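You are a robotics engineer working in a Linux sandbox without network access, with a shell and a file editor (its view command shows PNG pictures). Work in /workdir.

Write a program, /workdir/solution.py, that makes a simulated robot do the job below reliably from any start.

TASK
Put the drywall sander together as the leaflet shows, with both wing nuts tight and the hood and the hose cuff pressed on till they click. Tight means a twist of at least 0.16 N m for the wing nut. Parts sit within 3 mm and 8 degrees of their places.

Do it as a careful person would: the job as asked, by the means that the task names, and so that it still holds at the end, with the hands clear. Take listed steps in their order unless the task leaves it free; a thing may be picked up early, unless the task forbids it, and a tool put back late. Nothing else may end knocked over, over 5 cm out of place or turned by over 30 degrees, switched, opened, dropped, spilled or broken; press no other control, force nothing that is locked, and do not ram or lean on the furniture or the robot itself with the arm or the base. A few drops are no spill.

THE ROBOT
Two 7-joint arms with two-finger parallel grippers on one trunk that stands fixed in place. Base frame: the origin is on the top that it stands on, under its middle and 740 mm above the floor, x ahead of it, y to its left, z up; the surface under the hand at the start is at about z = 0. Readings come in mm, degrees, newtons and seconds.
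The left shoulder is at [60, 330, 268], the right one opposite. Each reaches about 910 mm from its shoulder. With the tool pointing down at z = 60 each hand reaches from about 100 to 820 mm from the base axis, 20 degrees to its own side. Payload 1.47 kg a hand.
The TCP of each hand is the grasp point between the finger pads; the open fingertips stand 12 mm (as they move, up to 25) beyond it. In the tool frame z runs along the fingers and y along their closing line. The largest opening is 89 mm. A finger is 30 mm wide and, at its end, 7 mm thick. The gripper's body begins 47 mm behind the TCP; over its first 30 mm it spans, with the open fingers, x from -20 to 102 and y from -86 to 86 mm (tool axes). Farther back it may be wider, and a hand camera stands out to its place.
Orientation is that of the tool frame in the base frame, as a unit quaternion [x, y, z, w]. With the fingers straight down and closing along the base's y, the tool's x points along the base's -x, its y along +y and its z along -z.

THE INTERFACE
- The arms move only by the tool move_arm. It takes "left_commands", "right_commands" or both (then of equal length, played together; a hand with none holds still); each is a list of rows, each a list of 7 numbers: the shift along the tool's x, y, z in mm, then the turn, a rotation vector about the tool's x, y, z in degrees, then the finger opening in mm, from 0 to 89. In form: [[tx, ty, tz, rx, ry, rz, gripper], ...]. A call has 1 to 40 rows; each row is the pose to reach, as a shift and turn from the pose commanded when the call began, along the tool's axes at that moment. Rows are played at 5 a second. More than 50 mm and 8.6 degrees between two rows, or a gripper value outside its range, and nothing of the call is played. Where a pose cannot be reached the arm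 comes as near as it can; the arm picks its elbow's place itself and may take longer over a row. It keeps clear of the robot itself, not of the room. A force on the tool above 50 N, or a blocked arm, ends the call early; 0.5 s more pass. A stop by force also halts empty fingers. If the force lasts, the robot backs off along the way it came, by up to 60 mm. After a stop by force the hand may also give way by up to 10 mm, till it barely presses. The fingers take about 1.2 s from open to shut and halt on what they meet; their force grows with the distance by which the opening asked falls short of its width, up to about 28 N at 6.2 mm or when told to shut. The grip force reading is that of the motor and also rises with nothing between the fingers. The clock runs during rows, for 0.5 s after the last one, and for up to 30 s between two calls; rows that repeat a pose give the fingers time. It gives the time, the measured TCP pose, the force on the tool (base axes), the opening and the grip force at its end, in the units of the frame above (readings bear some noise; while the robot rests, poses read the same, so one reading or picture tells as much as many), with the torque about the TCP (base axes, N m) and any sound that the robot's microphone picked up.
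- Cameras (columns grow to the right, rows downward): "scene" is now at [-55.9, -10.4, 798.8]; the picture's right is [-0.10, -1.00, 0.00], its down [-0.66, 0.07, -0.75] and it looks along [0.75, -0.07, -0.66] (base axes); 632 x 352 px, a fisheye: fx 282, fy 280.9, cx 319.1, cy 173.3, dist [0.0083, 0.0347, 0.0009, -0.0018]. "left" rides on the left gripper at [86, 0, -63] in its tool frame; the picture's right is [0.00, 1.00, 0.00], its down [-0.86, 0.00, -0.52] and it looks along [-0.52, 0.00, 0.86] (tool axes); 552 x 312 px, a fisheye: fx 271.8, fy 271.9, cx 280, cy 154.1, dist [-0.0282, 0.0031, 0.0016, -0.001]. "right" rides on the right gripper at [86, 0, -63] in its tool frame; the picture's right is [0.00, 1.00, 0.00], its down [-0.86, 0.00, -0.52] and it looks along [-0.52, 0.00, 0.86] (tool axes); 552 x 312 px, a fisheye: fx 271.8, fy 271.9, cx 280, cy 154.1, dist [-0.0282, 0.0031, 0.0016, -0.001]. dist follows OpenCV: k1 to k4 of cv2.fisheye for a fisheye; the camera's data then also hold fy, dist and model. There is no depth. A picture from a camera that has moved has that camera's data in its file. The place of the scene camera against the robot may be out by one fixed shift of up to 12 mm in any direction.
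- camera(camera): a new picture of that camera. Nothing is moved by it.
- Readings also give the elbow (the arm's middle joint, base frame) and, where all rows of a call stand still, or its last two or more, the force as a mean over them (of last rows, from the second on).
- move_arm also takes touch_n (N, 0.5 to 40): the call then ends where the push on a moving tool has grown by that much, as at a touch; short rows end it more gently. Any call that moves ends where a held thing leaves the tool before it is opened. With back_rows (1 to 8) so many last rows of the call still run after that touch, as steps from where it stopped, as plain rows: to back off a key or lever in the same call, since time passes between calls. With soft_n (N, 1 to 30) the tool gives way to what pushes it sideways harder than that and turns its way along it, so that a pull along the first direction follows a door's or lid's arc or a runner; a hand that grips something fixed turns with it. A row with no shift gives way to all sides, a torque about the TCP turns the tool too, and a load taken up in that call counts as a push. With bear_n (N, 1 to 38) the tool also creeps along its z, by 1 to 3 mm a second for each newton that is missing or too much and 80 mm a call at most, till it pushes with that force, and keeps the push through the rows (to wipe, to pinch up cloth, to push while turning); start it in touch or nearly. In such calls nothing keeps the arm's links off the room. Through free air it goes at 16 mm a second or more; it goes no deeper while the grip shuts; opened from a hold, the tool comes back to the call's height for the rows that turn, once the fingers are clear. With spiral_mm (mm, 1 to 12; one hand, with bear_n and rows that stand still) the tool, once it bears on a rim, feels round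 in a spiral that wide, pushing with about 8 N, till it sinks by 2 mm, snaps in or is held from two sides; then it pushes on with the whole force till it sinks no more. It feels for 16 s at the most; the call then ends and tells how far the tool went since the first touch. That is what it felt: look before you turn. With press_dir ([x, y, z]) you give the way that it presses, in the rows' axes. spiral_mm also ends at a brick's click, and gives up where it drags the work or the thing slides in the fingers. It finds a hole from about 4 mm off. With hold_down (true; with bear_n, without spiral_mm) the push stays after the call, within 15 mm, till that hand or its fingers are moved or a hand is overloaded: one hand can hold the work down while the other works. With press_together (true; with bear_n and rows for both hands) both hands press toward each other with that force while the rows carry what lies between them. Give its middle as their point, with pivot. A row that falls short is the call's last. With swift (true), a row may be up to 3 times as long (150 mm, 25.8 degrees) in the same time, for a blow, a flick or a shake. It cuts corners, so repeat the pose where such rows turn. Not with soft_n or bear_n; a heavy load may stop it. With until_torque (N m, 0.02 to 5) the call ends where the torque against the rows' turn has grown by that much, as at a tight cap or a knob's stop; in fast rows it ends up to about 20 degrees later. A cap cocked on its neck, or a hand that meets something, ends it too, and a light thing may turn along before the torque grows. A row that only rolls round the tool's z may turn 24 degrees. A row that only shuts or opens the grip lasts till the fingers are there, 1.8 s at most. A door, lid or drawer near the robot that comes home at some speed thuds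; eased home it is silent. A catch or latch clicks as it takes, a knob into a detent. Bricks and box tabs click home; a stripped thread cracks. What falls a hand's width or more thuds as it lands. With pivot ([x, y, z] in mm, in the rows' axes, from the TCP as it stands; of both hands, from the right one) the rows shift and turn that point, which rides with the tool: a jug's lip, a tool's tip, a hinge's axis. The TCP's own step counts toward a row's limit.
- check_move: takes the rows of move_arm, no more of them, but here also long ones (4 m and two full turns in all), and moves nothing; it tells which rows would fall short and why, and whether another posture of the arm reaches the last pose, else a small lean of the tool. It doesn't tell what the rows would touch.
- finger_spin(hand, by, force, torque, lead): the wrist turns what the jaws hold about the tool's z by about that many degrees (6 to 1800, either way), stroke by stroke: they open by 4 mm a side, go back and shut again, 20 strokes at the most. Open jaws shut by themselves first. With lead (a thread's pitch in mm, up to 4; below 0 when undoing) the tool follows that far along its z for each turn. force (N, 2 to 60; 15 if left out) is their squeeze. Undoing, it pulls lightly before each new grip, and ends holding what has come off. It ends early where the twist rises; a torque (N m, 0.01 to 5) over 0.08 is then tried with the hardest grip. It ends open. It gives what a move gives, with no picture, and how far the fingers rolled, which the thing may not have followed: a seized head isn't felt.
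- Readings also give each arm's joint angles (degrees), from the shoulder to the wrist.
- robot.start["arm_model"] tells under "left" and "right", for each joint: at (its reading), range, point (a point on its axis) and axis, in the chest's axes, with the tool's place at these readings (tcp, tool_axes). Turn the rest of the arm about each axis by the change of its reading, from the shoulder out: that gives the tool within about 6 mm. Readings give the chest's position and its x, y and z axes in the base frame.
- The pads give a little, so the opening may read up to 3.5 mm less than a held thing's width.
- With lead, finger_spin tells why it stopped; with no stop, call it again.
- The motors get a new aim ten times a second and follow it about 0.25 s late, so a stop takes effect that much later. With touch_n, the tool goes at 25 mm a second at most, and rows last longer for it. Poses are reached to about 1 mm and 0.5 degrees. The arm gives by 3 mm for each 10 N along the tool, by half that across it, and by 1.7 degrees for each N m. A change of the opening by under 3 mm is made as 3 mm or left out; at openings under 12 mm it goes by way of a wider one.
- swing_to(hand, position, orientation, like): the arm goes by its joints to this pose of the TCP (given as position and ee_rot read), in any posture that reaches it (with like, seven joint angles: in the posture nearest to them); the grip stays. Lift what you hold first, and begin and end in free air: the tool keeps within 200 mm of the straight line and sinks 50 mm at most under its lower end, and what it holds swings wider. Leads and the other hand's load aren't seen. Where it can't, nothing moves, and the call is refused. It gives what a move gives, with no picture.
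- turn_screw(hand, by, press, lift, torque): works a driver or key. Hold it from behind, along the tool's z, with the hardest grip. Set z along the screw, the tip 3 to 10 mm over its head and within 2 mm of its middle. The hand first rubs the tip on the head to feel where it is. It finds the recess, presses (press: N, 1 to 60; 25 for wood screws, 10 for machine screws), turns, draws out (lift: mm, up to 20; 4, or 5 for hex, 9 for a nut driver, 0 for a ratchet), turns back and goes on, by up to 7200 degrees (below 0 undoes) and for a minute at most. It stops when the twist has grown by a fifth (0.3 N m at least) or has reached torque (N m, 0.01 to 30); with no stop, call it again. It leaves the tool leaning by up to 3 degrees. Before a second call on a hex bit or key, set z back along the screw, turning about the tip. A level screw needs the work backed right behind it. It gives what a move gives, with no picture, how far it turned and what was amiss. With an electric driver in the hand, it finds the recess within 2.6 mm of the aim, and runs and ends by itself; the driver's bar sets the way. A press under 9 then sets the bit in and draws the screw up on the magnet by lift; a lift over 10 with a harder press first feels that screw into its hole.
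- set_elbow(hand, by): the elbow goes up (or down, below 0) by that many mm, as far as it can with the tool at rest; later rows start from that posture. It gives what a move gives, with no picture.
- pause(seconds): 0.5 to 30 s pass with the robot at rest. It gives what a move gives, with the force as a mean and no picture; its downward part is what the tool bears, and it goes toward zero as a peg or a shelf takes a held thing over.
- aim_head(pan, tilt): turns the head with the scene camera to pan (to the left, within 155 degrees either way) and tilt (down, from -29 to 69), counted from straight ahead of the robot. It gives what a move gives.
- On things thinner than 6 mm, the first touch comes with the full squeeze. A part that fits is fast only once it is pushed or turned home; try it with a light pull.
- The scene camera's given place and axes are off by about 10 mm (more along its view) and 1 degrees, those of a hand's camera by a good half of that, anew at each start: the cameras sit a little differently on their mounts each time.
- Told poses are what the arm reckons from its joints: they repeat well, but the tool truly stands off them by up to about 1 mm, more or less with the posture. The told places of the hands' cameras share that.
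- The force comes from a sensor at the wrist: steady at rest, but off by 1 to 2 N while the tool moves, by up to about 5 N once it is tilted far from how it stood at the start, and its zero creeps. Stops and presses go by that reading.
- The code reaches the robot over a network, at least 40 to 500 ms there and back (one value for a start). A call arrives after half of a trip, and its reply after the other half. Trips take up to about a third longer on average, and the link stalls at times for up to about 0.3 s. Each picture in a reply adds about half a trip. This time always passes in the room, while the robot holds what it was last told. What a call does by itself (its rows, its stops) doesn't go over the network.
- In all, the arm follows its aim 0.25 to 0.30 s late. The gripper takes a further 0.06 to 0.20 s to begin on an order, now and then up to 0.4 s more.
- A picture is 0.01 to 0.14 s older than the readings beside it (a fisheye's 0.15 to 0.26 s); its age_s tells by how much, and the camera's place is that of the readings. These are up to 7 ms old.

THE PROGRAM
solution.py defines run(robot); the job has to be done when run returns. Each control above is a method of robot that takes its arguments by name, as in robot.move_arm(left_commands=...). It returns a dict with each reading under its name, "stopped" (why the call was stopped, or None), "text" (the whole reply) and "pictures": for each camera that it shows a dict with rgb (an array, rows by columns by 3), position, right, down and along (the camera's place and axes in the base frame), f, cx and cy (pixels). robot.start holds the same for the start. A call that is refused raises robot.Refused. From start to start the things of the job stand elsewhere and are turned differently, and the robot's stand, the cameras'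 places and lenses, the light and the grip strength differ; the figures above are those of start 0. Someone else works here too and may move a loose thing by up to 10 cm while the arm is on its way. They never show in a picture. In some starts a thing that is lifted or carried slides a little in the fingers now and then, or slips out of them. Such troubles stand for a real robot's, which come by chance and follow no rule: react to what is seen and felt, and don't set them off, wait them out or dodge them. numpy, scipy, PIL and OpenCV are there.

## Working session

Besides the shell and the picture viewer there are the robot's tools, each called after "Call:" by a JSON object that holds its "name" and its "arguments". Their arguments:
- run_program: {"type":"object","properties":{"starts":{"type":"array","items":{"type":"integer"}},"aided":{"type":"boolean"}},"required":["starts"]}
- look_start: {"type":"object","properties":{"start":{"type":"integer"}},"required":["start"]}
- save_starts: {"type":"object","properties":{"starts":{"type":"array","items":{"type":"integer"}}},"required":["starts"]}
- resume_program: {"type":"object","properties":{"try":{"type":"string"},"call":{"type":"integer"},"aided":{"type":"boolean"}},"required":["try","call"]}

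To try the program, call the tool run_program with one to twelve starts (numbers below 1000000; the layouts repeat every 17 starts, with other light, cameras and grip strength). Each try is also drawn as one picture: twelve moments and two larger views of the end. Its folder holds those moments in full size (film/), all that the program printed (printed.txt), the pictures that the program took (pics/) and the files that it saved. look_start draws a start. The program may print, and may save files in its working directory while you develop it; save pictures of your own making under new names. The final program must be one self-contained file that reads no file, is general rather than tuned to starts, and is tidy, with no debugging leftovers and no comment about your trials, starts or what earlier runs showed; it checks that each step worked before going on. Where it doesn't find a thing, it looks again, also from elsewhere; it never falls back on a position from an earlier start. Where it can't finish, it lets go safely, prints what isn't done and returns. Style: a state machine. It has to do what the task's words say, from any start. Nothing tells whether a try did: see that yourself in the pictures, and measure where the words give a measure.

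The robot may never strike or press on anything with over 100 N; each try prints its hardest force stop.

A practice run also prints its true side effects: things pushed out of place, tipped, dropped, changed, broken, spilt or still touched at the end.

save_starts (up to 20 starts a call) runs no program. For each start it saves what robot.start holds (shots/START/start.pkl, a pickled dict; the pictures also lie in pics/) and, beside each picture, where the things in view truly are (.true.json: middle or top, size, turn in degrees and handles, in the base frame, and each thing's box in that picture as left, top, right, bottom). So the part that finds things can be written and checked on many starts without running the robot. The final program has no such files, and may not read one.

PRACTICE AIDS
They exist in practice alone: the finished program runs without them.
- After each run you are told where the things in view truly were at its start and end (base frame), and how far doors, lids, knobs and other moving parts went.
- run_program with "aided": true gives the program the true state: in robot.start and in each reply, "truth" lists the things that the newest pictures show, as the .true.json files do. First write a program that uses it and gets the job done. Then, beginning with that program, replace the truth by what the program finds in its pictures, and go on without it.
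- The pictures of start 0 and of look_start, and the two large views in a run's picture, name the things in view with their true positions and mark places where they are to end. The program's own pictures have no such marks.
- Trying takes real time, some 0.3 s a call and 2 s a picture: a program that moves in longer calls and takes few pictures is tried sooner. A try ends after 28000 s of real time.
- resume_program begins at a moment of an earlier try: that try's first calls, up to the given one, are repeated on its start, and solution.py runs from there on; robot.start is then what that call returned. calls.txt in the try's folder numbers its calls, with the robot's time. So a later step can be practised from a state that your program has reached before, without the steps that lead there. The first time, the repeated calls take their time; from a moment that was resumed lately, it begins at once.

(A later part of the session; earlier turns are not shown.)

```bash
cd /workdir && cat src/60_hands.py
```

```text
# ---------------------------------------------------------------- handling

THREAD_PITCH, NUT_TRAVEL = 1.0, 6.0
SNUG_TORQUE, TIGHT_TORQUE, LEAST_TORQUE = 0.1, 0.3, 0.22


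def pecks(shape):
    """The shifts, and for a long part the turns too, with which a way in is felt for; the least first."""
    yaws = (0, 0.9, -0.9) if shape in (GRID, HOOD) else (0,)
    tries = [(1.4 * (i + j / 2), 1.4 * j * np.sqrt(0.75), yaw) for i in range(-4, 5) for j in range(-4, 5) for yaw in yaws]
    tries.sort(key=lambda peck: (round(np.hypot(*peck[:2]) + 2 * abs(peck[2]), 1), heading(peck)))
    return tries[:37 + 7 * (len(yaws) - 1)]


class Fit:
    """How a part goes in.

    ledge: how high over its seat it stands when it misses; aside: how far off it surely misses;
    force: the push to feel with; depth: how far it sinks by that push at least;
    pusher: the opening of the fingertips that press it on till it clicks, if it has to click.
    """

    def __init__(self, ledge, aside, force, depth, pusher=None):
        self.ledge, self.aside, self.force, self.depth, self.pusher = ledge, aside, force, depth, pusher


FITS = {
    BAR: Fit(20, 7, 7, 14),
    NUT: Fit(10, 6, 14, 2.5),
    GRID: Fit(8, 4.5, 4, 5.5),
    HOOD: Fit(8, 3.5, 4, 4.5, pusher=0),
    RING: Fit(47, 5, 6, 40),
    CUFF: Fit(27, 5, 8, 6, pusher=18),
}


class Load:
    """A part in the fingers: its pose in the tool frame, and the width at which it is held."""

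    def __init__(self, part, in_hand, width):
        self.part, self.in_hand, self.width = part, in_hand, width


def height(T):
    return T[2, 3]


class Hand:
    """What one arm does with parts."""

    def __init__(self, arm):
        self.arm, self.cell, self.room = arm, arm.cell, arm.cell.room

    def holds(self):
        load = self.arm.load
        return load is not None and self.arm.width > max(load.width - 6, 0.4 * load.width)

    def check_hold(self):
        if not self.holds():
            raise Setback(f"the {self.arm.load.part.shape.name} slipped out of the fingers")

    def rise(self, by):
        self.arm.move(shift(z=by) @ self.arm.commanded, step=15)

    def lower(self, expected, force, doubt=3.0):
        """Lowers the load till it touches, as is expected at a pose; tells whether it did."""
        beyond = doubt + 0.4 * force
        touched = self.arm.feel(shift(z=-beyond) @ expected, force, slow=beyond + 8)
        self.check_hold()
        return touched

    def approach(self, tool, opening):
        self.arm.other.park()
        self.arm.grip(opening)
        self.arm.travel(shift(z=HOVER) @ tool, then=[tool], rest=1)

    def take(self, part, grasp):
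        """From above it, closes on a part and lifts it; for a low pinch the fingers feel for the ground first."""
        arm, tool = self.arm, part.place @ grasp.tool
        growth = (tip_length(grasp.width) - tip_length(grasp.opening)) * -tool[2, 2]
        low = self.room.headroom(placed_balls(tool, finger_ends(grasp.width))) < 0.5
        if arm.feel(shift(z=-growth - 6) @ tool if low else tool, 5, slow=16 if low else 8):
            if height(arm.tool) + growth > height(tool) + 2.5:
                raise Setback(f"the fingers met something on their way to the {part.shape.name}")
            self.rise(growth + 0.2)
        width = arm.grip(grasp.width - 10)
        as_meant = max(grasp.width - 4, 1.2) < width < grasp.width + 3
        if not as_meant and part.shape is NUT:
            width = arm.grip(0)
        if not as_meant and (part.shape is not NUT or width < 10):
            arm.grip(grasp.opening)
            raise Setback(f"the fingers did not close rightly on the {part.shape.name}")
        missed = (inverse(arm.tool) @ tool)[:3, 3] * (1, 0, 1)
        arm.load = Load(part, shift(*missed) @ inverse(grasp.tool), width)
        part.place = None
        self.rise(HOVER)
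        self.check_hold()
        if not as_meant:
            raise Setback(f"the {part.shape.name} lies askew in the fingers")

    def slide(self, thing, plan):
        """Sets the shut fingertips down beside a part or inside a board's rim, and slides it along with them."""
        arm, tool, way = self.arm, thing.place @ plan.grasp.tool, plan.slide
        arm.other.park()
        arm.grip(0)
        arm.travel(shift(z=HOVER) @ tool, then=[tool, shift(*way) @ tool], rest=1)
        arm.feel(shift(z=-4) @ tool, 4, slow=12)
        if height(arm.tool) > height(tool) + 1.5:
            raise Setback(f"the fingertips met something on their way down to the {thing.shape.name}")
        self.rise(1.5)
        arm.move(shift(*way) @ arm.commanded, step=3, pressing=True, touch_n=20)
        arm.move(shift(*-0.08 * way) @ arm.commanded)
        self.rise(HOVER)
        thing.place = shift(*0.9 * way) @ thing.place

    def let_go(self, gap_each_side):
        """Opens the fingers; returns where the load was."""
        arm = self.arm
        place = arm.tool @ arm.load.in_hand
        arm.load = None
        arm.grip(arm.width + 2 * gap_each_side)
        return place

    def withdraw(self):
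        """Lifts the hand into free air, opening it first if it grips something that is to stay."""
        arm = self.arm
        if arm.load is None and arm.opening < arm.width - 1:
            arm.grip(arm.width + 8)
        if height(arm.commanded) < TRAVEL_HEIGHT - 5:
            arm.move(raised(arm.commanded, min(height(arm.commanded) + 90, TRAVEL_HEIGHT)), step=15)

    def carry_to_any(self, plans):
        """Carries the load to the first pose that can be reached; each plan is that pose and those to follow."""
        self.arm.other.park()
        for index, (goal, *then) in enumerate(plans):
            with contextlib.suppress(Blocked):
                self.arm.travel(goal, then, rest=1)
                self.check_hold()
                return index
        raise Blocked(f"no clear way for the {self.arm.load.part.shape.name}")

    def put_down(self, places):
        part = self.arm.load.part
        tools = [place @ inverse(self.arm.load.in_hand) for place in places]
        tool = tools[self.carry_to_any([(shift(z=HOVER) @ tool, tool) for tool in tools])]
        self.lower(tool, 4, doubt=14)
        place = self.let_go(2)
        self.arm.grip(self.arm.width + 12)
        self.rise(HOVER)
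        middle = apply(place, part.shape.middle)
        part.place = settled(part.shape, part.shape.resting(pose(place[:3, :3]), middle, self.room.ground(middle)))

    def insert(self, seats):
        """Brings the load onto the first of these seats within reach, by feel; returns that seat."""
        arm, shape = self.arm, self.arm.load.part.shape
        fit = FITS[shape]
        homes = [self.room.plate.place @ seat @ inverse(arm.load.in_hand) for seat in seats]
        index = self.carry_to_any([[shift(z=fit.ledge + HOVER) @ home] + [home @ turn for turn in turns_at_seat(shape)]
                                   for home in homes])
        ledge = self.find_ledge(shift(z=fit.ledge) @ homes[index], fit)
        if not any(self.peck(shift(x, y) @ ledge @ spin(z=yaw), fit) for x, y, yaw in pecks(shape)):
            raise Setback(f"the {shape.name} found no way in")
        return seats[index]

    def find_ledge(self, expected, fit):
        """Sets the load down beside its way in, to feel how high it stands when it misses."""
        arm, above = self.arm, self.arm.commanded
        for side in both(fit.aside):
            arm.move(above @ shift(y=side), rest=1)
            touched = self.lower(expected @ shift(y=side), fit.force)
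            excess = height(arm.tool) - height(expected)
            if touched and -min(fit.depth, 4) < excess < 14:
                slid = shift(z=excess) @ expected
                arm.load.in_hand = inverse(slid) @ expected @ arm.load.in_hand
                arm.play([raised(arm.commanded, height(slid) + 2.5)])
                return slid
            arm.move(above @ shift(y=side))
        raise Setback(f"the seat for the {arm.load.part.shape.name} is not where it was seen")

    def peck(self, spot, fit):
        """Sets the load down at a spot on its ledge; tells whether it went in, and lifts it again if not."""
        arm, shape = self.arm, self.arm.load.part.shape
        weight = self.weigh(shift(z=2.5) @ spot)
        self.lower(spot, fit.force)
        sunk = height(spot) - height(arm.tool)
        if sunk > 2.5:
            for force in (fit.force, 16):
                self.lower(shift(z=-fit.ledge) @ spot, force)
                if height(spot) - height(arm.tool) > fit.depth:
                    return True
            raise Setback(f"the {shape.name} sticks on its way in")
        pull = self.weigh(raised(arm.commanded, height(spot) + 2.5)) - weight
        return shape is NUT and sunk > 0.9 and pull > 0.7 and self.lower(spot, fit.force)

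    def weigh(self, tool):
        """Rests at a pose near by; returns the downward force on the hand there."""
        self.arm.play([tool] * 3)
        return -self.arm.read("contact_force")[2]

    def press_on(self, part, place):
        """Presses a part that sits loosely at a place down with the fingertips; tells whether it clicked."""
        arm, opening, clicks = self.arm, FITS[part.shape].pusher, self.cell.clicks
        top = part.shape.corners[:, 2].max() + tip_length(opening)
        above = raised(arm.commanded, height(place) + top + 8)
        arm.move(above)
        arm.grip(opening)
        for force in (36, 39):
            arm.feel(shift(z=height(part.place) + top - 17 - height(above)) @ above, force, slow=60)
            arm.move(above, rest=1)
            if self.cell.clicks > clicks:
                return True
        return False

    def twist(self):
        """The torque against the hand's roll."""
        return -self.arm.read("ft_torque") @ self.arm.tool[:3, 2]

    def roll_from(self, start):
        return (heading(start[:3, 0]) - heading(self.arm.commanded[:3, 0]) + 45) % 360 - 45

    def catch_wings(self):
        """Closes on a nut's wings, clear of its hub; returns how far the hand had to rise for it."""
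        risen = 0
        for _ in range(4):
            width = self.arm.grip(0)
            if 1.2 < width < 8:
                return risen
            step = 2 if width >= 8 else -2
            self.arm.grip(24)
            self.rise(step)
            risen += step
        raise Setback("the wing nut's wings were not caught")

    def screw_down(self):
        """Turns the nut in the fingers down its thread, half a turn at a time, and twists it tight."""
        arm, turned = self.arm, 0.0
        start, slack = arm.commanded, self.twist()
        for _ in range(2 * int(NUT_TRAVEL / THREAD_PITCH) + 10):
            roll = self.roll_from(start)
            if roll > 172:
                arm.play([start @ spin(z=roll)])
                arm.grip(48)
                arm.play([arm.commanded @ spin(z=-angle) for angle in [*range(20, 181, 20), 180]])
                slack, roll = self.twist(), roll - 180
                start = shift(z=self.catch_wings()) @ start
            angles = np.linspace(roll, 180, int((180 - roll) / 7.5) + 2)
            stroke = [start @ shift(z=3.5 + THREAD_PITCH * (angle - roll) / 360) @ spin(z=angle) for angle in angles]
            arm.play(stroke[:1] * 2, pressing=True)
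            snug = arm.play(stroke[1:], pressing=True, until_torque=SNUG_TORQUE)
            turn = self.roll_from(start) - roll
            start, turned = start @ shift(z=THREAD_PITCH * turn / 360), turned + turn
            if snug and self.tighten(start, slack):
                return turned * THREAD_PITCH / 360
        raise Setback("the wing nut does not get tight")

    def tighten(self, start, slack):
        """Twists a snug nut on, bearing down on it so that the plate stays put; tells whether it got tight."""
        arm, roll, torque = self.arm, self.roll_from(start), 0.0
        pressed = start @ shift(z=6.5)
        for angle in roll + np.arange(0, 45, 4):
            arm.play([pressed @ spin(z=angle)] * 3, pressing=True)
            torque = self.twist() - slack
            if torque > TIGHT_TORQUE:
                break
        arm.play([pressed @ spin(z=angle - 2), start @ spin(z=angle - 2)])
        return torque > LEAST_TORQUE
```

```bash
cd /workdir && cat src/40_grasps.py
```

```text
# ---------------------------------------------------------------- grasps

MOST_LEAN = 66.0
MOST_DESCENTS = 400
BOARD_SLIDES = (35, 30, 25, 20)
NUDGE = 55.0


def pinch(*contacts, closing):
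    return np.array(contacts, float), np.array(closing, float)


def round_pinches(radius, z, angles=range(0, 180, 15), x=0.0):
    """Pinches across a round piece."""
    return [pinch(*apply(shift(x, 0, z) @ spin(z=angle), [(-radius, 0, 0), (radius, 0, 0)]), closing=spin(z=angle)[:3, 0])
            for angle in angles]


def wing_tips(up):
    """The level pinch across the wing tips of a lying nut, so low that it catches a tip that touches the ground."""
    closing = np.cross(up, UP) / np.linalg.norm(np.cross(up, UP))
    middle = 16 * UP + up * ((NUT.corners @ up).min() + 3.1 - 16 * up[2])
    return pinch(middle - 18.8 * closing, middle + 18.8 * closing, closing=closing)


def diagonals(up):
    """The level pinches from the foot of a lying nut to either of its wing tips."""
    across = np.cross(up, UP) / np.linalg.norm(np.cross(up, UP))
    pinches = []
    for side in both(1):
        closing = (np.cross(across, up) + side * across) / np.sqrt(2)
        reach = NUT.corners @ closing
        contacts = np.array([NUT.corners[np.abs(reach - end) < 0.8].mean(0) for end in (reach.min(), reach.max())])
        sunk = np.maximum((NUT.corners @ up).min() + 3.1 - contacts @ up, 0)
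        pinches.append(pinch(*contacts + np.outer(sunk, up), closing=closing))
    return pinches


class Handling:
    """How a shape may be taken.

    fitting: the pinches to fit it with, from above and so deep; turning: those to stand it up with;
    slant: how far aslant it may be let go; freeing: lesser pinches, to get it out of a tight place.
    """

    def __init__(self, fitting, depths, turning, slant, freeing=()):
        self.fitting, self.depths, self.turning, self.slant, self.freeing = fitting, depths, turning, slant, freeing


HANDLING = {
    BAR: Handling([pinch((-13, 0, 10), (13, 0, 10), closing=(1, 0, 0))], (7.5, 6, 4.5, 3),
                  [pinch((-13, y, z), (13, y, z), closing=(1, 0, 0)) for y in (0, -25, 25) for z in (1, 9)]
                  + [pinch((x, y, 0), (x, y, 10), closing=(0, 0, 1)) for x in both(9) for y in (0, -25, 25)], 50),
    NUT: Handling([pinch((-1.5, 0, 21), (1.5, 0, 21), closing=(1, 0, 0))], (6.5,),
                  [pinch((0, 0, 0), (0, -11, 21), (0, 11, 21), closing=(0, 0, 1)),
                   pinch((-7.5, 0, 10), (7.5, 0, 10), closing=(1, 0, 0))], 26,
                  [pinch((0, 5 * side, 0), (0, 13 * side, 21), closing=(0, 0, 1)) for side in both(1)]
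                  + [pinch((0, -17.5, 11), (0, 17.5, 11), closing=(0, 1, 0))]),
    GRID: Handling([pinch((0, -4, 21), (0, 4, 21), closing=(0, 1, 0))], (14, 12),
                   [pinch((x, -4, 18), (x, 4, 18), closing=(0, 1, 0)) for x in (0, -15, 15)]
                   + [pinch((x, -23, z), (x, 23, z), closing=(0, 1, 0)) for x in (0, -40, 40) for z in (1, 5)], 40),
    HOOD: Handling([pinch((-5, -14, 70), (-5, 14, 70), closing=(0, 1, 0))], (12,),
                   [pinch((x, -14, 70), (x, 14, 70), closing=(0, 1, 0)) for x in (-10, -35)]
                   + [port for z in (50, 62) for port in round_pinches(16, z, (-24, -12, 0, 12, 24), PORT_X)], 22),
    RING: Handling(round_pinches(21.5, 18), (13, 10, 7),
                   round_pinches(21.5, 13) + round_pinches(21.5, 5), 40),
    CUFF: Handling(round_pinches(18, 48), (12,), round_pinches(18, 46) + round_pinches(20, 14), 18),
}


class Grasp:
    """An arm's hold on a part: the tool's pose in the part's frame, the width, and the opening before."""

    def __init__(self, arm, tool, width, opening):
        self.arm, self.tool, self.width, self.opening = arm, tool, width, opening


class Plan:
    """A grasp, and the seats that the part then goes to, the places where it is put down, or the way it is slid."""

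    def __init__(self, grasp, seats=(), places=(), slide=None):
        self.grasp, self.seats, self.places, self.slide = grasp, seats, places, slide


def turns_at_seat(shape):
    """The rolls that the hand makes with a part at its seat."""
    return [spin(z=angle) for angle in range(0, 226 if shape is NUT else 1, 45)]


def hand_balls(tools, opening):
    return placed_balls(tools, np.vstack([finger_balls(opening), HAND_BALLS]))


def lean_angles(directions):
    """How far each direction is from straight up."""
    return np.degrees(np.arccos(np.clip(directions[..., 2], -1, 1)))


def leaning(slant):
    """For a hand's direction, a part's direction that goes up: its own axis, or up to so far towards the hand."""
    def up_for(hand):
        lean = lean_angles(hand)
        return spin(*lean_of(hand) * np.clip(lean - 30, 0, slant) / max(lean, 1))[:3, 2]
    return up_for


def clears_ground(shape, grasp, up):
    """Whether the hand stays off the ground when it sets a part down with its direction `up` upwards."""
    balls = hand_balls([shape.resting(spin(*-lean_of(up)), (0, 0), 0) @ grasp.tool], grasp.width)[0]
    return (balls[:, 2] - balls[:, 3]).min() > (-1 if up[2] > 0.5 else -4)


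def lies(shape, place):
    return shape is NUT and abs(place[2, 2]) < 0.7


def turning_pinches(shape, place):
    return HANDLING[shape].turning + ([wing_tips(place[2, :3])] if lies(shape, place) else [])


def freeing_pinches(shape, place):
    lesser = diagonals(place[2, :3]) if lies(shape, place) else []
    return [*turning_pinches(shape, place), *HANDLING[shape].freeing, *lesser]


class Planner:
    """Chooses how a part is taken and where it goes."""

    def __init__(self, cell):
        self.room, self.arms = cell.room, cell.arms
        self.favourite, self.blocked, self.least_room, self.spurned, self.descents = None, None, 0, [], {}

    def plan(self, part, favourite, blocked=None):
        """The next move with a part, made by the favourite arm unless the other does it much better.

        blocked: the part out of whose way it is only to be taken.
        """
        self.favourite, self.blocked = favourite, blocked
        for self.least_room in (2.5, 0.8):
            self.descents = {}
            plan = self.shifting(part) if blocked else (
                self.fitting(part, part.place) or self.standing_up(part, part.place) or self.shifting(part, self.standing_up))
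            if plan:
                return plan
        return None if blocked else self.shifting(part)

    def can_descend(self, arm, tool):
        """Whether an arm can come down to a pose; the answer serves for the poses near it too."""
        key = (arm.name, *np.round(tool[:3, 3] / 25), *np.round(tool[:3, 1:3].ravel() * 12))
        if key not in self.descents:
            self.descents[key] = len(self.descents) < MOST_DESCENTS and arm.can_descend(tool)
        return self.descents[key]

    def is_spurned(self, tool):
        return any(distance < 6 and angle < 12 for distance, angle in (gap(tool, other) for other in self.spurned))

    def options(self, place, pinch, first, approaches, offsets, strain, least_margin):
        """Grasps by one pinch that an arm reaches, as (merit, arm's number, tool pose) arrays."""
        contacts, closing = pinch
        span = contacts @ closing
        tip = tip_length(np.ptp(span))
        middle = contacts.mean(0) + closing * ((span.min() + span.max()) / 2 - span.mean())
        first = first - closing * (first @ closing)
        first = first / np.linalg.norm(first)
        turns = Rotation.from_rotvec(np.outer(approaches, closing), degrees=True).as_matrix()
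        frames = np.concatenate([turns @ np.array([np.cross(y, first), y, first]).T for y in (closing, -closing)])
        lean, later = lean_angles(-frames[:, :, 2] @ place[:3, :3].T), strain(-frames[:, :, 2])
        keep = np.maximum(lean, later) <= MOST_LEAN
        cost = 0.004 * (lean ** 2 + later ** 2)[keep] + 8 * abs(place[2, :3] @ closing)
        frames = frames[keep]
        steps = np.array([(aside, 0, tip - depth) for aside, depth in offsets])
        tools = np.tile(np.eye(4), (len(frames), len(steps), 1, 1))
        tools[..., :3, :3] = frames[:, None]
        tools[..., :3, 3] = middle - steps @ frames.transpose(0, 2, 1)
        sunk = np.maximum(0.3 - self.room.headroom(placed_balls(place @ tools, finger_ends(np.ptp(span)))), 0)
        tools[..., :3, 3] += sunk[..., None] * place[2, :3]
        touch = (contacts - tools[..., None, :3, 3]) @ tools[..., :3, :3]
        sideways = (PAD_HALF_WIDTH - np.abs(touch[..., 0])).min(-1)
        margin = np.minimum(sideways, (tip - touch[..., 2]).min(-1))
        firm = (margin > least_margin) & (sunk < 2)
        comfort = np.zeros((len(frames), len(self.arms)))
        comfort[firm.any(1)] = np.array([arm.reaches(place @ tools[firm.any(1), 0]) for arm in self.arms]).T
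        ease = 4 * comfort + [3 * (arm is self.favourite) for arm in self.arms]
        hold = 1.2 * np.minimum(margin, 7) + 0.3 * margin + 0.2 * np.minimum(sideways, 12)
        merit = (hold - cost[:, None])[..., None] + ease[:, None]
        attitude, offset, arm = np.nonzero(firm[..., None] & (comfort > 0.1)[:, None])
        return merit[attitude, offset, arm], arm, tools[attitude, offset]

    def grasps(self, part, place, pinches, *style):
        """The grasps for which there is room, the best first; the style is that of `options`."""
        body = Thing(part.shape, place)
        waiting = []
        for pinch_ in pinches:
            if abs(place[2, :3] @ pinch_[1]) < 0.45:
                width = float(np.ptp(pinch_[0] @ pinch_[1]))
                waiting += zip(*self.options(place, pinch_, *style), itertools.repeat(round(width, 1)))
        waiting.sort(key=lambda item: -item[0])
        ready = []
        while waiting or ready:
            if waiting and (not ready or ready[-1][0] < waiting[0][0] + 6):
                batch, waiting = waiting[:200], waiting[200:]
                for width in {item[3] for item in batch}:
                    merit, arms, tools, _ = zip(*[item for item in batch if item[3] == width])
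                    room, opening = self.room_to_close(part, body, place @ np.array(tools), width)
                    ready += [(merit[i] + 1.5 * min(room[i], 4), Grasp(self.arms[arms[i]], tools[i], width, opening[i]))
                              for i in np.flatnonzero(room > self.least_room)]
                ready.sort(key=lambda item: item[0])
            else:
                grasp = ready.pop()[1]
                tool = place @ grasp.tool
                if (self.can_descend(grasp.arm, tool) and not self.is_spurned(tool)
                        and self.free_above(part, body, tool, grasp.opening)):
                    yield grasp

    def turning_grasps(self, part, place, pinches, up_for, least_margin):
        """Grasps to put a part down anew with; up_for tells its direction that goes up, from that of the hand."""
        def strain(hands):
            return np.array([angle_between(hand, up_for(hand)) for hand in hands])

        offsets = list(itertools.product(range(-12, 13, 2), np.arange(2, 13, 1.5)))
        grasps = self.grasps(part, place, pinches, -place[2, :3], np.arange(-60, 61, 6), offsets, strain, least_margin)
        return (grasp for grasp in grasps if clears_ground(part.shape, grasp, up_for(-grasp.tool[:3, 2])))

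    def room_to_close(self, part, body, tools, width):
        """The room for fingers that close on a part, and the opening that gives the most."""
        shut = hand_balls(tools, width)
        room = np.where(self.room.headroom(shut) > 0.2, self.room.elbowroom(shut, [part]), -1)
        openings = np.minimum(width + np.array([16, 11, 7]), WIDE_OPEN)
        rooms = np.full((len(openings), len(tools)), -1.0)
        for row, opening in zip(rooms, openings):
            todo = (room > self.least_room) & (rooms.max(0) < 4)
            balls = hand_balls(tools[todo], opening)
            row[todo] = np.minimum(self.room.elbowroom(balls, [part]), body.distance(balls))
        return np.minimum(room, rooms.max(0)), openings[rooms.argmax(0)]

    def free_above(self, part, body, tool, opening):
        balls = hand_balls([shift(z=z) @ tool for z in (3, 7, 12, 20, 30, HOVER)], opening)
        return min(self.room.elbowroom(balls, [part]).min(), body.distance(balls).min()) > self.least_room

    def fitting(self, part, place):
        """The plan by which a part goes from a place straight to one of its seats, if there is one."""
        handling = HANDLING[part.shape]
        if lean_angles(place[:3, 2]) > 25:
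            return None
        offsets = list(itertools.product((0,), handling.depths))
        grasps = self.grasps(part, place, handling.fitting, -UP, [0], offsets, lean_angles, 1.4)
        for grasp in itertools.islice(grasps, 12):
            seats = self.usable_seats(part, grasp)
            if seats:
                return Plan(grasp, seats=seats)
        return None

    def usable_seats(self, part, grasp):
        """The seats at which the arm has room with this grasp, the most comfortable first."""
        seats = self.room.seats(part.shape)
        tools = np.array([self.room.plate.place @ seat @ grasp.tool @ turn
                          for seat in seats for turn in turns_at_seat(part.shape)])
        room = self.room.elbowroom(hand_balls(tools, grasp.width + 6), [part]).reshape(len(seats), -1).min(1)
        body = self.room.elbowroom(placed_balls(tools, HAND_BALLS), [part]).reshape(len(seats), -1).min(1)
        comfort = grasp.arm.reaches(tools).reshape(len(seats), -1).min(1) * (room > -1) * np.clip(body / 25, 0, 1)
        return [seats[i] for i in np.argsort(-comfort) if comfort[i] > 0.2]

    def spots(self, part, near):
        """Places on the boards, the roomiest and nearest first."""
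        cells = [(x, y, BOARD_FLOOR) for x in range(-75, 76, 25) for y in range(-75, 76, 25)]
        points = np.vstack([apply(board.place, cells) for board in self.room.all(BOARD)])
        if self.blocked:
            away = np.linalg.norm(np.vstack([points, near]) - self.blocked.middle, axis=1)
            points = points[away[:-1] > away[-1] + 40]
        room = self.room.elbowroom(np.c_[points + 3 * UP, np.full(len(points), 35)][:, None], [part])
        merit = room - 0.04 * np.linalg.norm(points - near, axis=1)
        chosen = []
        for point in points[np.argsort(-merit)]:
            if all(np.linalg.norm(point - other) > 45 for other in chosen):
                chosen.append(point)
        return chosen[:16]

    def put_downs(self, part, grasp, up, spots):
        """Poses for the part on a free spot, with its direction `up` upwards, the best first."""
        attitude = spin(*-lean_of(up))
        places = np.array([part.shape.resting(spin(z=yaw) @ attitude, spot, spot[2])
                           for spot in spots for yaw in range(0, 360, 20)])
        tools = places @ grasp.tool
        around = self.room.elbowroom(placed_balls(places, part.shape.balls), [part])
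        hand = self.room.elbowroom(hand_balls(tools, grasp.width + 16), [part])
        merit = np.minimum(around, 35) / 35 + np.minimum(hand, 20) / 20 - np.repeat(np.arange(len(spots)), 18) / 30
        roomy = np.flatnonzero((around > 10) & (hand > 5))
        comfort = grasp.arm.reaches(tools[roomy])
        best = [roomy[i] for i in np.argsort(-merit[roomy] - comfort) if comfort[i] > 0.25][:14]
        return [places[i] for i in best if self.can_descend(grasp.arm, tools[i])]

    def places_for(self, arm):
        """Where an arm can put down what it holds: upright if it is held so, else as it hangs."""
        load = arm.load
        up = (arm.tool @ load.in_hand)[2, :3]
        grasp = Grasp(arm, inverse(load.in_hand), load.width, load.width + 16)
        self.blocked, self.descents = None, {}
        return self.put_downs(load.part, grasp, UP if up[2] > 0.9 else up, self.spots(load.part, arm.tool[:3, 3]))

    def standing_up(self, part, place):
        """The plan that takes a part from a place and puts it upright where it can be taken for fitting."""
        way = turning_pinches(part.shape, place), leaning(HANDLING[part.shape].slant), 2.4
        return self.restaging(part, place, way, self.spots(part, place[:3, 3]), self.fitting)

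    def shifting(self, part, leads_on=lambda part, place: True):
        """The plan that lays an upturned part over, or takes a part to a better place as it is."""
        pinches, now = turning_pinches(part.shape, part.place), part.place[2, :3]
        flat = np.array([np.sign(now[0]), 0, 0]) if lies(part.shape, part.place) else now
        ways = [(pinches, leaning(100), 2.4)] if lean_angles(now) > 135 else []
        ways += [(pinches, lambda hand: flat, 2.4), (freeing_pinches(part.shape, part.place), lambda hand: now, 1.9)]
        spots = [spot for spot in self.spots(part, part.middle) if np.linalg.norm(spot - part.middle) > 30]
        return next(filter(None, (self.restaging(part, part.place, way, spots, leads_on) for way in ways)), None)

    def restaging(self, part, place, way, spots, leads_on):
        """A plan to put a part down anew, at places from which the work leads on; the way is that of `turning_grasps`."""
        self.descents, up_for, effort = {}, way[1], 0
        for grasp in self.turning_grasps(part, place, *way):
            places = self.put_downs(part, grasp, up_for(-grasp.tool[:3, 2]), spots)
            effort += 1 if places else 0.2
            places = list(itertools.islice((P for P in places if leads_on(part, settled(part.shape, P))), 3))
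            if places:
                return Plan(grasp, places=places)
            if effort > 3:
                break
        return None

    def obstacle(self, part, favourite):
        """The neighbour to take out of a part's way: one without which it could be moved, else one that crowds it."""
        balls, suspects = placed_balls(part.place, part.shape.balls)[None], []
        for other in self.room.loose():
            if other is not part and other.place is not None and np.linalg.norm(other.middle - part.middle) < 170:
                distance, place, other.place = other.distance(balls)[0], other.place, None
                hinders = bool(self.plan(part, favourite) or self.nudging(part))
                other.place = place
                if hinders or distance < 35:
                    suspects.append((distance - 40 * hinders, other))
        suspects.sort(key=lambda suspect: suspect[0])
        return next((other for _, other in suspects if self.plan(other, favourite, blocked=part)), None)

    def rim_beside(self, part):
        """The rim that a part on the table lies against."""
        balls = placed_balls(part.place, part.shape.balls)[None]
        rims = self.room.all(RIM) if self.room.ground(part.middle) == 0 else []
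        return next((rim for rim in rims if rim.distance(balls)[0] < 35), None)

    def sliding(self, rim, part):
        """The plan that draws a board away from a part, with the shut fingertips inside its far rim."""
        beside = apply(inverse(rim.place), part.middle)[:2]
        axis = np.argmax(np.abs(beside) - BOARD_HALF)
        frame = rim.place @ spin(z=heading(-np.sign(beside) * np.eye(2)[axis]))
        outlines = placed_balls([shift(*length * frame[:3, 0]) @ rim.place for length in (0, *BOARD_SLIDES)],
                                np.c_[rim_line(0, 20), np.ones(80)])
        room = np.array([thing.distance(outlines) for thing in self.room.things
                         if thing.place is not None and self.room.ground(thing.middle) == 0])
        free = np.all(room[:, 1:] > np.minimum(room[:, :1] - 0.5, 3), 0)
        if not free.any():
            return None
        way = (BOARD_SLIDES[free.argmax()] + 5) * frame[:3, 0]
        for aside, yaw, arm in itertools.product(sorted(range(-60, 61, 15), key=abs), both(90), self.arms):
            tool = frame @ tool_pose((BOARD_HALF[axis] - RIM_WIDTH - 12, aside, BOARD_FLOOR + 1.5 + tip_length(0)), yaw)
            end = shift(*way) @ tool
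            if (self.room.elbowroom(hand_balls([tool], 0), [rim]).min() > 5
                    and self.room.elbowroom(placed_balls([end], HAND_BALLS)).min() > 15
                    and arm.postures(shift(z=HOVER) @ tool, [tool, end], shared=False)[1].max(initial=0) > 0.3):
                return Plan(Grasp(arm, inverse(rim.place) @ tool, 0, 0), slide=way)
        return None

    def nudging(self, part):
        """The plan that pushes a part along the ground to where it has more room, with the back of the shut fingers."""
        ground, balls, courses = self.room.ground(part.middle), placed_balls(part.place, part.shape.balls), []
        for bearing in range(0, 360, 10):
            way = NUDGE * spin(z=bearing)[:3, 0]
            room = self.room.elbowroom(placed_balls([shift(*way * k / 6) for k in range(7)], balls), [part])
            if room.min() > min(room[0] - 0.5, 3) and room[-1] > room[0] + 8 and way[1] * part.middle[1] < 20 * NUDGE:
                courses.append((room[-1], bearing, way))
        for _, bearing, way in sorted(courses, reverse=True):
            behind = (apply(part.place, part.shape.corners) - part.middle) @ -way / NUDGE
            start = shift(*part.middle[:2], ground) @ spin(z=bearing) @ shift(-behind.max() - 12, 0, 1.5)
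            for lean, side, flip, arm in itertools.product((15, 30, 45, 55), both(1), both(1), self.arms):
                tool = start @ spin(x=side * lean) @ tool_pose((0, PAD_HALF_WIDTH * side, tip_length(0)), 90 * flip)
                end = shift(*way + way * 5 / NUDGE) @ tool
                if (self.room.elbowroom(hand_balls([tool, end], 0), [part]).min() > 3
                        and self.room.headroom(placed_balls([tool, end], HAND_BALLS)).min() > 10
                        and arm.postures(shift(z=HOVER) @ tool, [tool, end], shared=False)[1].max(initial=0) > 0.15):
                    return Plan(Grasp(arm, inverse(part.place) @ tool, 0, 0), slide=(end - tool)[:3, 3])
        return None


def settled(shape, place):
    """Where a part that is let go a little aslant comes to stand."""
    if lean_angles(place[:3, 2]) > 52:
        return place
    foot = apply(place, shape.corners)[:, 2].min()
    return shape.resting(pose((spin(*-lean_of(place[:3, 2])) @ place)[:3, :3]), apply(place, shape.middle), foot)
```

```bash
cd /workdir && cat src/30_arms.py
```

```text
# ---------------------------------------------------------------- the arms

PAD_HALF_WIDTH = 15.0
WIDE_OPEN = 89.0
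HOVER = 45.0
TRAVEL_HEIGHT = 160.0
JOINT_RESERVE = (0, 0, 0, 0, 0, 0, 12)
PARKED = np.array([-65.0, -10, 0, 115, 0, 75, 0])
BASE_GUARD = np.array([12.0, 0, 85, 89])
CAMERA_ON_TOOL = pose(np.array([[0, 1, 0], [-0.857, 0, -0.515], [-0.515, 0, 0.857]]).T, (86, 0, -63))


def tip_length(opening):
    """How far the fingertips stand beyond the TCP; their links swing on an arc."""
    return np.sqrt(55.0 ** 2 - (35.5 - (WIDE_OPEN - opening) / 2) ** 2) - 30.0


def finger_solids(opening):
    tip, inner = tip_length(opening), opening / 2
    solids = []
    for side in (-1, 1):
        solids.append(box(both(PAD_HALF_WIDTH), side * np.array([inner, inner + 7]), (tip - 38, tip)))
        solids.append(box(both(10), side * np.array([inner + 7, inner + 14]), (tip - 55, tip - 11)))
        solids.append(box(both(13), side * np.array([inner + 2, inner + 24]), (tip - 70, tip - 38)))
    return solids


def finger_balls(opening):
    """The fingers as balls (x, y, z, radius) in the tool frame."""
    tip, inner = tip_length(opening), opening / 2
    balls = []
    for side in (-1, 1):
        pad = itertools.product(np.linspace(-14, 14, 8), (1, 6), (1, 5, 10, 18, 27, 36))
        balls += [(x, side * (inner + y), tip - z, 1) for x, y, z in pad]
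        back = itertools.product((-6, 0, 6), (15, 24, 33, 42))
        balls += [(x, side * (inner + 10), tip - z, 4.5) for x, z in back]
        balls += [(0, side * (inner + y), tip - z, 14) for y, z in ((10, 48), (22, 58))]
        balls += [(0, side * (56 + inner / 3), -z, 14) for z in (48, 66)]
    return np.array(balls, float)


def finger_ends(opening):
    """The corners of the fingertips, as balls of no size."""
    across = [side * (opening / 2 + out) for side in both(1) for out in (0, 7)]
    return np.array(list(itertools.product(both(PAD_HALF_WIDTH), across, [tip_length(opening)], [0])))


HAND_BALLS = np.array(
    [(0, y, -z, r) for y in (-32, 0, 32) for z, r in ((68, 24), (92, 28))]
    + [(0, y, -z, 35) for y in both(15) for z in (115, 140)]
    + [(0, 0, -z, 41) for z in (170, 200, 230, 255)]
    + [(86, y, -z, 19) for y in both(8) for z in (66, 80)]
    + [(62, 0, -92, 12), (42, 0, -104, 12)]
    + [(-38, y, -z, 22) for y in both(12) for z in (96, 112)], float)


POSTURE_SEEDS = ([(swivel, 0, 60) for swivel in (0, 40, -40, 80, -80)] + [(0, twist, 60) for twist in both(80)]
                 + [(0, twist, -40) for twist in both(60)])


class Chain:
    """Kinematics of one arm, for many postures at once."""

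    def __init__(self, model, chest):
        self.rest = np.array(model["at"], float)
        self.low, self.high = np.array(model["range"], float).T + np.outer((1, -1), JOINT_RESERVE)
        self.points = apply(chest, model["point"])
        axes = np.array(model["axis"]) @ chest[:3, :3].T
        self.axes = axes / np.linalg.norm(axes, axis=1, keepdims=True)
        self.cross = np.array([np.cross(np.eye(3), axis) for axis in self.axes])
        turn = Rotation.from_matrix(np.array(model["tool_axes"]).T).as_matrix()
        self.tool = chest @ pose(turn, model["tcp"])
        self.shoulder = self.points[0]

    def forward(self, joints):
        """Tool poses, and a point on each joint's axis with its direction."""
        angles = np.radians(joints - self.rest)[..., None, None]
        turns = np.eye(3) + np.sin(angles) * self.cross + (1 - np.cos(angles)) * (self.cross @ self.cross)
        steps = np.tile(np.eye(4), (len(joints), 7, 1, 1))
        steps[..., :3, :3] = turns
        steps[..., :3, 3] = self.points - (turns @ self.points[..., None])[..., 0]
        for i in range(1, 7):
            steps[:, i] = steps[:, i - 1] @ steps[:, i]
        points = (steps[..., :3, :3] @ self.points[..., None])[..., 0] + steps[..., :3, 3]
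        axes = (steps[..., :3, :3] @ self.axes[..., None])[..., 0]
        return steps[:, 6] @ self.tool, points, axes

    def jacobian(self, tool, points, axes):
        lever = (tool[:, None, :3, 3] - points) / 1000
        return np.concatenate([np.cross(axes, lever), axes], -1).transpose(0, 2, 1)

    def step(self, joints, goals, damping=1e-6):
        """The least change of the joints towards the goals, as the arm itself makes it."""
        tool, points, axes = self.forward(joints)
        turn = Rotation.from_matrix(goals[..., :3, :3] @ tool[:, :3, :3].transpose(0, 2, 1))
        error = np.hstack([(goals[..., :3, 3] - tool[:, :3, 3]) / 1000, turn.as_rotvec()])
        J = self.jacobian(tool, points, axes)
        weights = np.linalg.solve(J @ J.transpose(0, 2, 1) + damping * np.eye(6), error[..., None])
        change = np.degrees(J.transpose(0, 2, 1) @ weights)[..., 0]
        change *= 25 / np.maximum(np.abs(change).max(1, keepdims=True), 25)
        return joints + change, np.linalg.norm(error, axis=1)

    def follow(self, joints, path):
        """Postures along a tool path (steps x starts x 7), NaN from where it is lost."""
        postures, lost = [], np.zeros(len(joints), bool)
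        for goal in path:
            before = joints
            for _ in range(4):
                joints, error = self.step(joints, goal)
            lost |= (error > 1e-3) | (np.abs(joints - before).max(1) > 24)
            postures.append(np.where(lost[:, None], np.nan, joints))
        return np.array(postures)

    def solve(self, goals):
        """Several postures for each tool pose (goals x tries x 7), NaN where none was found."""
        signs = np.sign(self.forward(np.array([[0, 0, 0, 180.0, 0, 0, 0]]))[2][0, :, 2])
        seeds = []
        for goal in goals:
            bearing = heading(goal[:3, 3] - 240 * goal[:3, 2] - self.shoulder)
            seeds += [[signs[0] * (bearing - swivel), -10, signs[2] * swivel, 130, twist, wrist, 0]
                      for swivel, twist, wrist in POSTURE_SEEDS]
        joints = np.array(seeds, float)
        goals = np.repeat(goals, len(joints) // len(goals), 0)
        left = self.forward(joints)[0][:, :3, :3].transpose(0, 2, 1) @ goals[:, :3, :3]
        roll = np.arctan2(left[:, 1, 0] - left[:, 0, 1], left[:, 0, 0] + left[:, 1, 1])
        joints[:, 6] = np.degrees(roll) * np.sign(self.axes[6] @ self.tool[:3, 2])
        for damping in np.geomspace(1e-2, 1e-5, 24):
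            joints, error = self.step(joints, goals, damping)
            joints[:, 6] = wrap(joints[:, 6])
            joints[:, :6] = np.clip(joints[:, :6], self.low[:6] + 9, self.high[:6] - 9)
        joints[error > 1e-3] = np.nan
        return joints.reshape(-1, len(POSTURE_SEEDS), 7)

    def balls(self, points, axes):
        """Upper arm and forearm as balls (postures x balls x 4)."""
        shoulder, top, elbow, wrist = points[:, 1], points[:, 2], points[:, 3], points[:, 4]
        bend = wrist + axes[:, 4] * np.sum((elbow - wrist) * axes[:, 4], -1, keepdims=True)
        beside = -np.sign(self.shoulder[1]) * axes
        balls = [(shoulder + t * (top - shoulder) + out * beside[:, 1], r)
                 for t, out, r in ((-0.05, 85, 42), (-0.1, 0, 70), (0.3, 25, 72), (0.6, 0, 55), (0.85, 0, 55))]
        balls += [(elbow + out * beside[:, 3], 58) for out in both(35)]
        balls += [(bend + t * (wrist - bend) + out * beside[:, 3], r)
                  for t, out, r in ((0.15, -25, 64), (0.35, 0, 50), (0.55, 0, 48))]
        balls += [(bend + t * (wrist - bend) + out * beside[:, 5], r)
                  for t, out, r in ((0.76, -25, 54), (1, -35, 50), (1, 30, 50))]
        return np.stack([np.c_[centre, np.full(len(centre), r)] for centre, r in balls], 1)


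def ball_gap(a, b):
    """Least distance between two sets of balls, for each posture."""
    apart = np.linalg.norm(a[:, :, None, :3] - b[:, None, :, :3], axis=-1)
    return (apart - a[:, :, None, 3] - b[:, None, :, 3]).min((1, 2))


def placed_balls(poses, balls):
    centres = apply(np.asarray(poses), balls[:, :3])
    return np.concatenate([centres, np.broadcast_to(balls[:, 3:], centres.shape[:-1] + (1,))], -1)


class Arm:
    """One arm: its readings, its moves, and the planning of its ways."""

    def __init__(self, cell, name):
        self.cell, self.name = cell, name
        start = cell.reading
        chest = pose(np.array(start["chest axes"]).T, start["chest position"])
        self.chain = Chain(start["arm_model"][name], chest)
        self.commanded = self.tool
        self.opening = WIDE_OPEN if self.width > WIDE_OPEN - 2 else self.width
        self.mount = np.eye(4)
        self.calibrated = False
        self.load = None
        self.side = np.sign(self.chain.shoulder[1])
        self.parking_place = self.chain.forward(PARKED[None])[0][0, :3, 3]

    def read(self, key):
        return np.array(self.cell.reading[f"{self.name}_{key}"], float)

    @property
    def tool(self):
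        return pose(Rotation.from_quat(self.read("ee_rot")).as_matrix(), self.read("position"))

    @property
    def width(self):
        return float(self.read("grip_width"))

    @property
    def joints(self):
        return self.read("joint angles")

    @property
    def other(self):
        return next(arm for arm in self.cell.arms if arm is not self)

    def rows(self, path):
        """Tool poses as rows, their turn vectors running on past a half turn."""
        back, rows, turn = inverse(self.commanded), [], np.zeros(3)
        for step in (back @ goal for goal in path):
            short = turn_vector(step)
            long = short - 360 * short / max(np.linalg.norm(short), 1e-9)
            turn = min(short, long, key=lambda way: np.linalg.norm(way - turn))
            rows.append([*map(float, step[:3, 3]), *map(float, turn), float(self.opening)])
        return rows

    def play(self, path, pressing=False, **options):
        """Plays tool poses as rows, in as few calls as will do; tells why it stopped, if it did.

        The arm's small standing error is taken up as it goes, unless it is meant to give under a push.
        """
        path = list(path)
        while path:
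            rows = list(itertools.takewhile(lambda row: np.linalg.norm(row[3:6]) < 200, self.rows(path[:40])))
            reply = self.cell.call("move_arm", **{f"{self.name}_commands": rows}, **options)
            goal, path = path[len(rows) - 1], path[len(rows):]
            distance, angle = gap(goal, self.tool)
            if pressing and not reply["stopped"]:
                self.commanded = goal
            elif reply["stopped"] or distance > 2.5 or angle > 1.5:
                self.commanded = self.tool
            else:
                drift = inverse(goal) @ self.tool
                self.commanded = goal @ shift(*0.3 * drift[:3, 3]) @ spin(*0.3 * turn_vector(drift))
            if reply["stopped"]:
                return reply["stopped"]
        return None

    def move(self, goal, step=40.0, rest=0, **options):
        return self.play(tool_line(self.commanded, goal, step=step) + [goal] * rest, **options)

    def feel(self, goal, force, slow=12.0):
        """Moves straight to a pose, the last stretch slowly, till it touches; tells whether it did."""
        way = goal[:3, 3] - self.commanded[:3, 3]
        length = max(np.linalg.norm(way), 1e-6)
        slow = min(slow, length)
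        marks = np.r_[np.linspace(length, slow, int(np.ceil((length - slow) / 8)) + 1)[1:],
                      np.linspace(slow, 0, min(int(slow / (1.2 if force < 20 else 0.6)), 28) + 2)[1:], 0]
        if self.play([shift(*-way * mark / length) @ goal for mark in marks], pressing=True, touch_n=force):
            return True
        short = (goal - self.tool)[:3, 3] @ way / length
        if short > 1.5:
            self.play([shift(*-way * short / length) @ goal], pressing=True)
        return short > 1.5

    def grip(self, opening):
        opening = float(np.clip(opening, 0, WIDE_OPEN))
        if opening != self.opening:
            self.opening = opening
            self.play([self.commanded])
        return self.width

    def picture(self):
        return Picture(self.cell.call("camera", camera=self.name)["pictures"][self.name], self)

    def body(self, joints):
        """The whole arm as balls."""
        tool, points, axes = self.chain.forward(joints[None])
        fingers = np.array([(0, y, -10, 36) for y in both(28)], float)
        hand = placed_balls(tool, np.vstack([HAND_BALLS, fingers]))
        return np.concatenate([self.chain.balls(points, axes), hand], 1)

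    def ease(self, postures, shared=True, agile=True):
        """How much room each posture has, to limits, to the robot and to the room; above 0 will do.

        shared: the other arm counts where it stands, not where it parks.
        """
        shape = postures.shape[:-1]
        postures = postures.reshape(-1, 7)
        ease = np.full(len(postures), -1e3)
        found = ~np.isnan(postures[:, 0])
        if found.any():
            joints = postures[found]
            tool, points, axes = self.chain.forward(joints)
            links, hand = self.chain.balls(points, axes), placed_balls(tool, HAND_BALLS)
            outer = np.concatenate([links[:, -3:], hand], 1)
            margins = [np.minimum(joints - self.chain.low, self.chain.high - joints).min(1) - 4,
                       ball_gap(outer, links[:, :5]) - 5,
                       self.cell.room.clearance(links[:, 3:]) - 12]
            if agile:
                agility = np.linalg.svd(self.chain.jacobian(tool, points, axes), compute_uv=False)[:, -1]
                margins.append((agility - 0.035) * 500)
            neighbour = self.other.body(self.other.joints if shared or self.other.is_parked() else PARKED)
            margins.append(ball_gap(np.concatenate([links, hand], 1), neighbour) - 10)
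            for arm in self.cell.arms:
                pads = apply(tool, [(0, y, 0) for y in both(20)]) - arm.chain.shoulder * (1, 1, 0) - BASE_GUARD[:3]
                pads[..., 2] = np.maximum(pads[..., 2], 0)
                margins.append(2 * (np.linalg.norm(pads, axis=-1).min(1) - BASE_GUARD[3]))
            ease[found] = np.min(margins, 0)
        return ease.reshape(shape)

    def comfort(self, postures, shared=True):
        """Above 0 for a posture that will do: 1 where it is roomy and plain, less where cramped or twisted."""
        ease = self.ease(postures, shared)
        twist = np.nan_to_num(np.abs(postures[..., [2, 4]]).sum(-1))
        return np.clip(ease / 25, 0, 1) / (1 + (twist / 150) ** 2)

    def reaches(self, goals, shared=False):
        """The comfort of the best posture for each tool pose."""
        return self.comfort(self.chain.solve(np.array(goals)), shared).max(1) if len(goals) else np.zeros(0)

    def room_for_hand(self, tools, opening=None):
        """Clearance of the hand and what it holds at each of these poses."""
        balls = [HAND_BALLS, finger_balls(self.opening if opening is None else opening)[::3]]
        if self.load:
            balls.append(placed_balls(self.load.in_hand, self.load.part.shape.balls))
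        return self.cell.room.clearance(placed_balls(tools, np.vstack(balls)))

    def upright(self, T, scatter=0.0):
        """A fingers-down pose near T, at a handy distance from the shoulder."""
        x, y, yaw = scatter * self.cell.dice.normal(size=3)
        out = np.array([max(T[0, 3] + x, 280), T[1, 3] + y]) - self.chain.shoulder[:2]
        at = self.chain.shoulder[:2] + out * np.clip(np.linalg.norm(out), 300, 600) / np.linalg.norm(out)
        return tool_pose((*at, max(T[2, 3], TRAVEL_HEIGHT)), tool_angles(T)[1] + yaw)

    def routes(self, goal):
        """Tool paths to the goal: plain ones first, then detours by way of upright poses."""
        start = self.commanded
        ways = [(height, None) for height in (0, TRAVEL_HEIGHT)] + [(TRAVEL_HEIGHT, 0), (260, None), (260, 0)]
        for height, scatter in ways + [(TRAVEL_HEIGHT, 40), (260, 40)] * 2:
            out, back = [start, raised(start, height)], [raised(goal, height), goal]
            if scatter is not None:
                out.append(self.upright(out[-1], scatter))
                back.insert(0, self.upright(back[0], scatter))
            yaw = wrap(tool_angles(back[0])[1] - tool_angles(out[-1])[1])
            for winding in (0, -360 * np.sign(yaw)):
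                yield polyline(start, out[1:]) + tool_line(out[-1], back[0], winding) + polyline(back[0], back[1:])

    def postures(self, goal, then=(), shared=True):
        """Plainly reached postures at a pose from which the poses `then` can follow, the best first."""
        postures = self.chain.solve(goal[None])[0]
        postures = postures[self.ease(postures, shared) > 0]
        if not len(postures):
            return postures, np.zeros(0)
        above = raised(goal, TRAVEL_HEIGHT)
        way_out = self.chain.follow(postures, [goal] + polyline(goal, [above, self.upright(above)]))
        way_out[..., 6] = np.clip(way_out[..., 6], -150, 150)
        plain = (self.ease(way_out, shared).min(0) > 0) & (np.abs(way_out[-1, :, 4]) < 75) & (way_out[-1, :, 5] > 0)
        comfort = plain * self.comfort(self.chain.follow(postures, [goal] + polyline(goal, then)), shared).min(0)
        best = [i for i in np.argsort(-comfort) if comfort[i] > 0]
        return postures[best], comfort[best]

    def can_descend(self, goal):
        return self.postures(shift(z=HOVER) @ goal, [goal], shared=False)[1].max(initial=0) > 0.08

    def travel(self, goal, then=(), rest=0):
        """Goes to a pose in free air, in a posture from which the poses `then` can follow."""
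        onward = polyline(goal, then)
        ends, comfort = self.postures(goal, then)
        if not len(ends):
            raise Blocked(f"the {self.name} arm has no posture for that pose")
        for _ in range(3):
            slack = min(0.0, self.ease(self.joints[None])[0] - 3)
            for path in filter(self.is_clear, self.routes(goal)):
                if self.runs_well(path, onward, 0.5 * comfort[0], slack):
                    return self.finish(path, rest)
                index, hops = self.junction(path, ends[comfort > 0.6 * comfort[0]], slack)
                if hops and self.allows(path[:index + 1]):
                    self.finish(path[:index + 1])
                    self.swivel(hops)
                    if self.runs_well(path[index:], onward, 0.25 * comfort[0], slack):
                        return self.finish(path[index:], rest)
                    break
            else:
                break
        raise Blocked(f"no clear way for the {self.name} arm")

    def is_clear(self, path):
        """Whether hand and load have room along a path: as much as at its ends, and more between them."""
        tools = np.array([self.commanded, *path])
        room = self.room_for_hand(tools)
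        away = np.linalg.norm(tools[:, None, :3, 3] - tools[[0, -1], :3, 3], axis=-1)
        return np.all(room > np.minimum((np.minimum(room[[0, -1]], 20) - 3 + 0.2 * away).min(1), 30))

    def runs_well(self, path, onward, comfort, slack):
        along = self.chain.follow(self.joints[None], path + onward)[:, 0]
        return (self.comfort(along[len(path) - 1:]).min() > comfort and self.ease(along).min() > slack
                and self.allows(path + onward))

    def junction(self, path, ends, slack):
        """Where on a path the elbow can swing over into a posture that arrives well, and the postures between."""
        out = self.chain.follow(self.joints[None], path)
        back = self.chain.follow(ends, path[::-1])[::-1]
        usable = ((np.minimum.accumulate(self.ease(out)) > slack) & (self.room_for_hand(np.array(path)) > 30)[:, None]
                  & (np.minimum.accumulate(self.ease(back)[::-1])[::-1] > 0))
        change = np.where(usable, np.abs(out - back).max(-1), np.inf)
        index, end = np.unravel_index(change.argmin(), change.shape)
        if not 5 < change[index, end] < 150:
            return 0, []
        between = np.linspace(out[index, 0], back[index, end], 3 * int(change[index, end] / 30 + 1) + 1)
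        for _ in range(6):
            between, error = self.chain.step(between, path[index])
        smooth = error.max() < 1e-3 and np.abs(np.diff(between, axis=0)).max() < 20
        return index, list(between[3::3]) if smooth and self.ease(between, agile=False).min() > slack else []

    def swivel(self, postures):
        """Swings the arm through postures that leave the tool where it is."""
        tool = self.commanded
        for joints in postures:
            try:
                reply = self.cell.call(
                    "swing_to", hand=self.name, position=tool[:3, 3].tolist(), like=joints.tolist(),
                    orientation=Rotation.from_matrix(tool[:3, :3]).as_quat().tolist())
            except self.cell.robot.Refused:
                return
            self.commanded = self.tool
            if reply["stopped"]:
                raise Setback(f"the {self.name} arm was stopped: {reply['stopped']}")

    def finish(self, path, rest=0):
        stopped = self.play(path + path[-1:] * rest)
        if stopped or gap(self.tool, path[-1])[0] > 6:
            raise Setback(f"the {self.name} arm did not arrive: {stopped or 'it fell short'}")

    def allows(self, path):
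        """Asks the robot whether the arm can follow this path from where it stands."""
        picks = np.unique(np.linspace(0, len(path) - 1, 40).round().astype(int))
        reply = self.cell.robot.check_move(**{f"{self.name}_commands": self.rows([path[i] for i in picks])})
        return "fall short" not in reply["text"]

    def travel_to_any(self, goals, rest=0):
        """Goes to the first of these poses that can be reached."""
        goals = [T for T, room in zip(goals, self.room_for_hand(np.array(goals))) if room > 15]
        tries = 0
        for batch in range(0, len(goals), 8):
            for goal, comfort in zip(goals[batch:], self.reaches(goals[batch:batch + 8], shared=True)):
                if comfort > 0.2 and tries < 5:
                    tries += 1
                    with contextlib.suppress(Blocked):
                        return self.travel(goal, rest=rest)
        raise Blocked(f"the {self.name} arm reaches none of the poses asked")

    def draw_back(self):
        """Takes a hand that has little room straight towards its shoulder."""
        if self.room_for_hand(self.commanded[None])[0] < 20:
            inward = (self.chain.shoulder - self.commanded[:3, 3]) * (1, 1, 0)
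            self.move(shift(*100 * inward / np.linalg.norm(inward)) @ self.commanded)

    def is_parked(self):
        return np.linalg.norm(self.read("position") - self.parking_place) < 40

    def park(self):
        """Turns the arm away to its own side."""
        if not self.is_parked():
            rolls = np.clip(self.joints[6], (-120, -60, 0), (120, 60, 0))
            self.travel_to_any(list(self.chain.forward(np.array([np.r_[PARKED[:6], roll] for roll in rolls]))[0]))


class Cell:
    """The robot, its last readings, and what is known of the room."""

    def __init__(self, robot):
        self.robot, self.reading = robot, dict(robot.start)
        self.dice = np.random.default_rng(0)
        self.arms = [Arm(self, "left"), Arm(self, "right")]
        self.room = Room([arm.chain.shoulder for arm in self.arms])
        self.clicks = 0

    def call(self, name, **arguments):
        reply = getattr(self.robot, name)(**arguments)
        self.reading.update(reply)
        self.clicks += sum(line.startswith("heard") and ("snap" in line or "click" in line)
                           for line in reply["text"].splitlines())
        return reply
```

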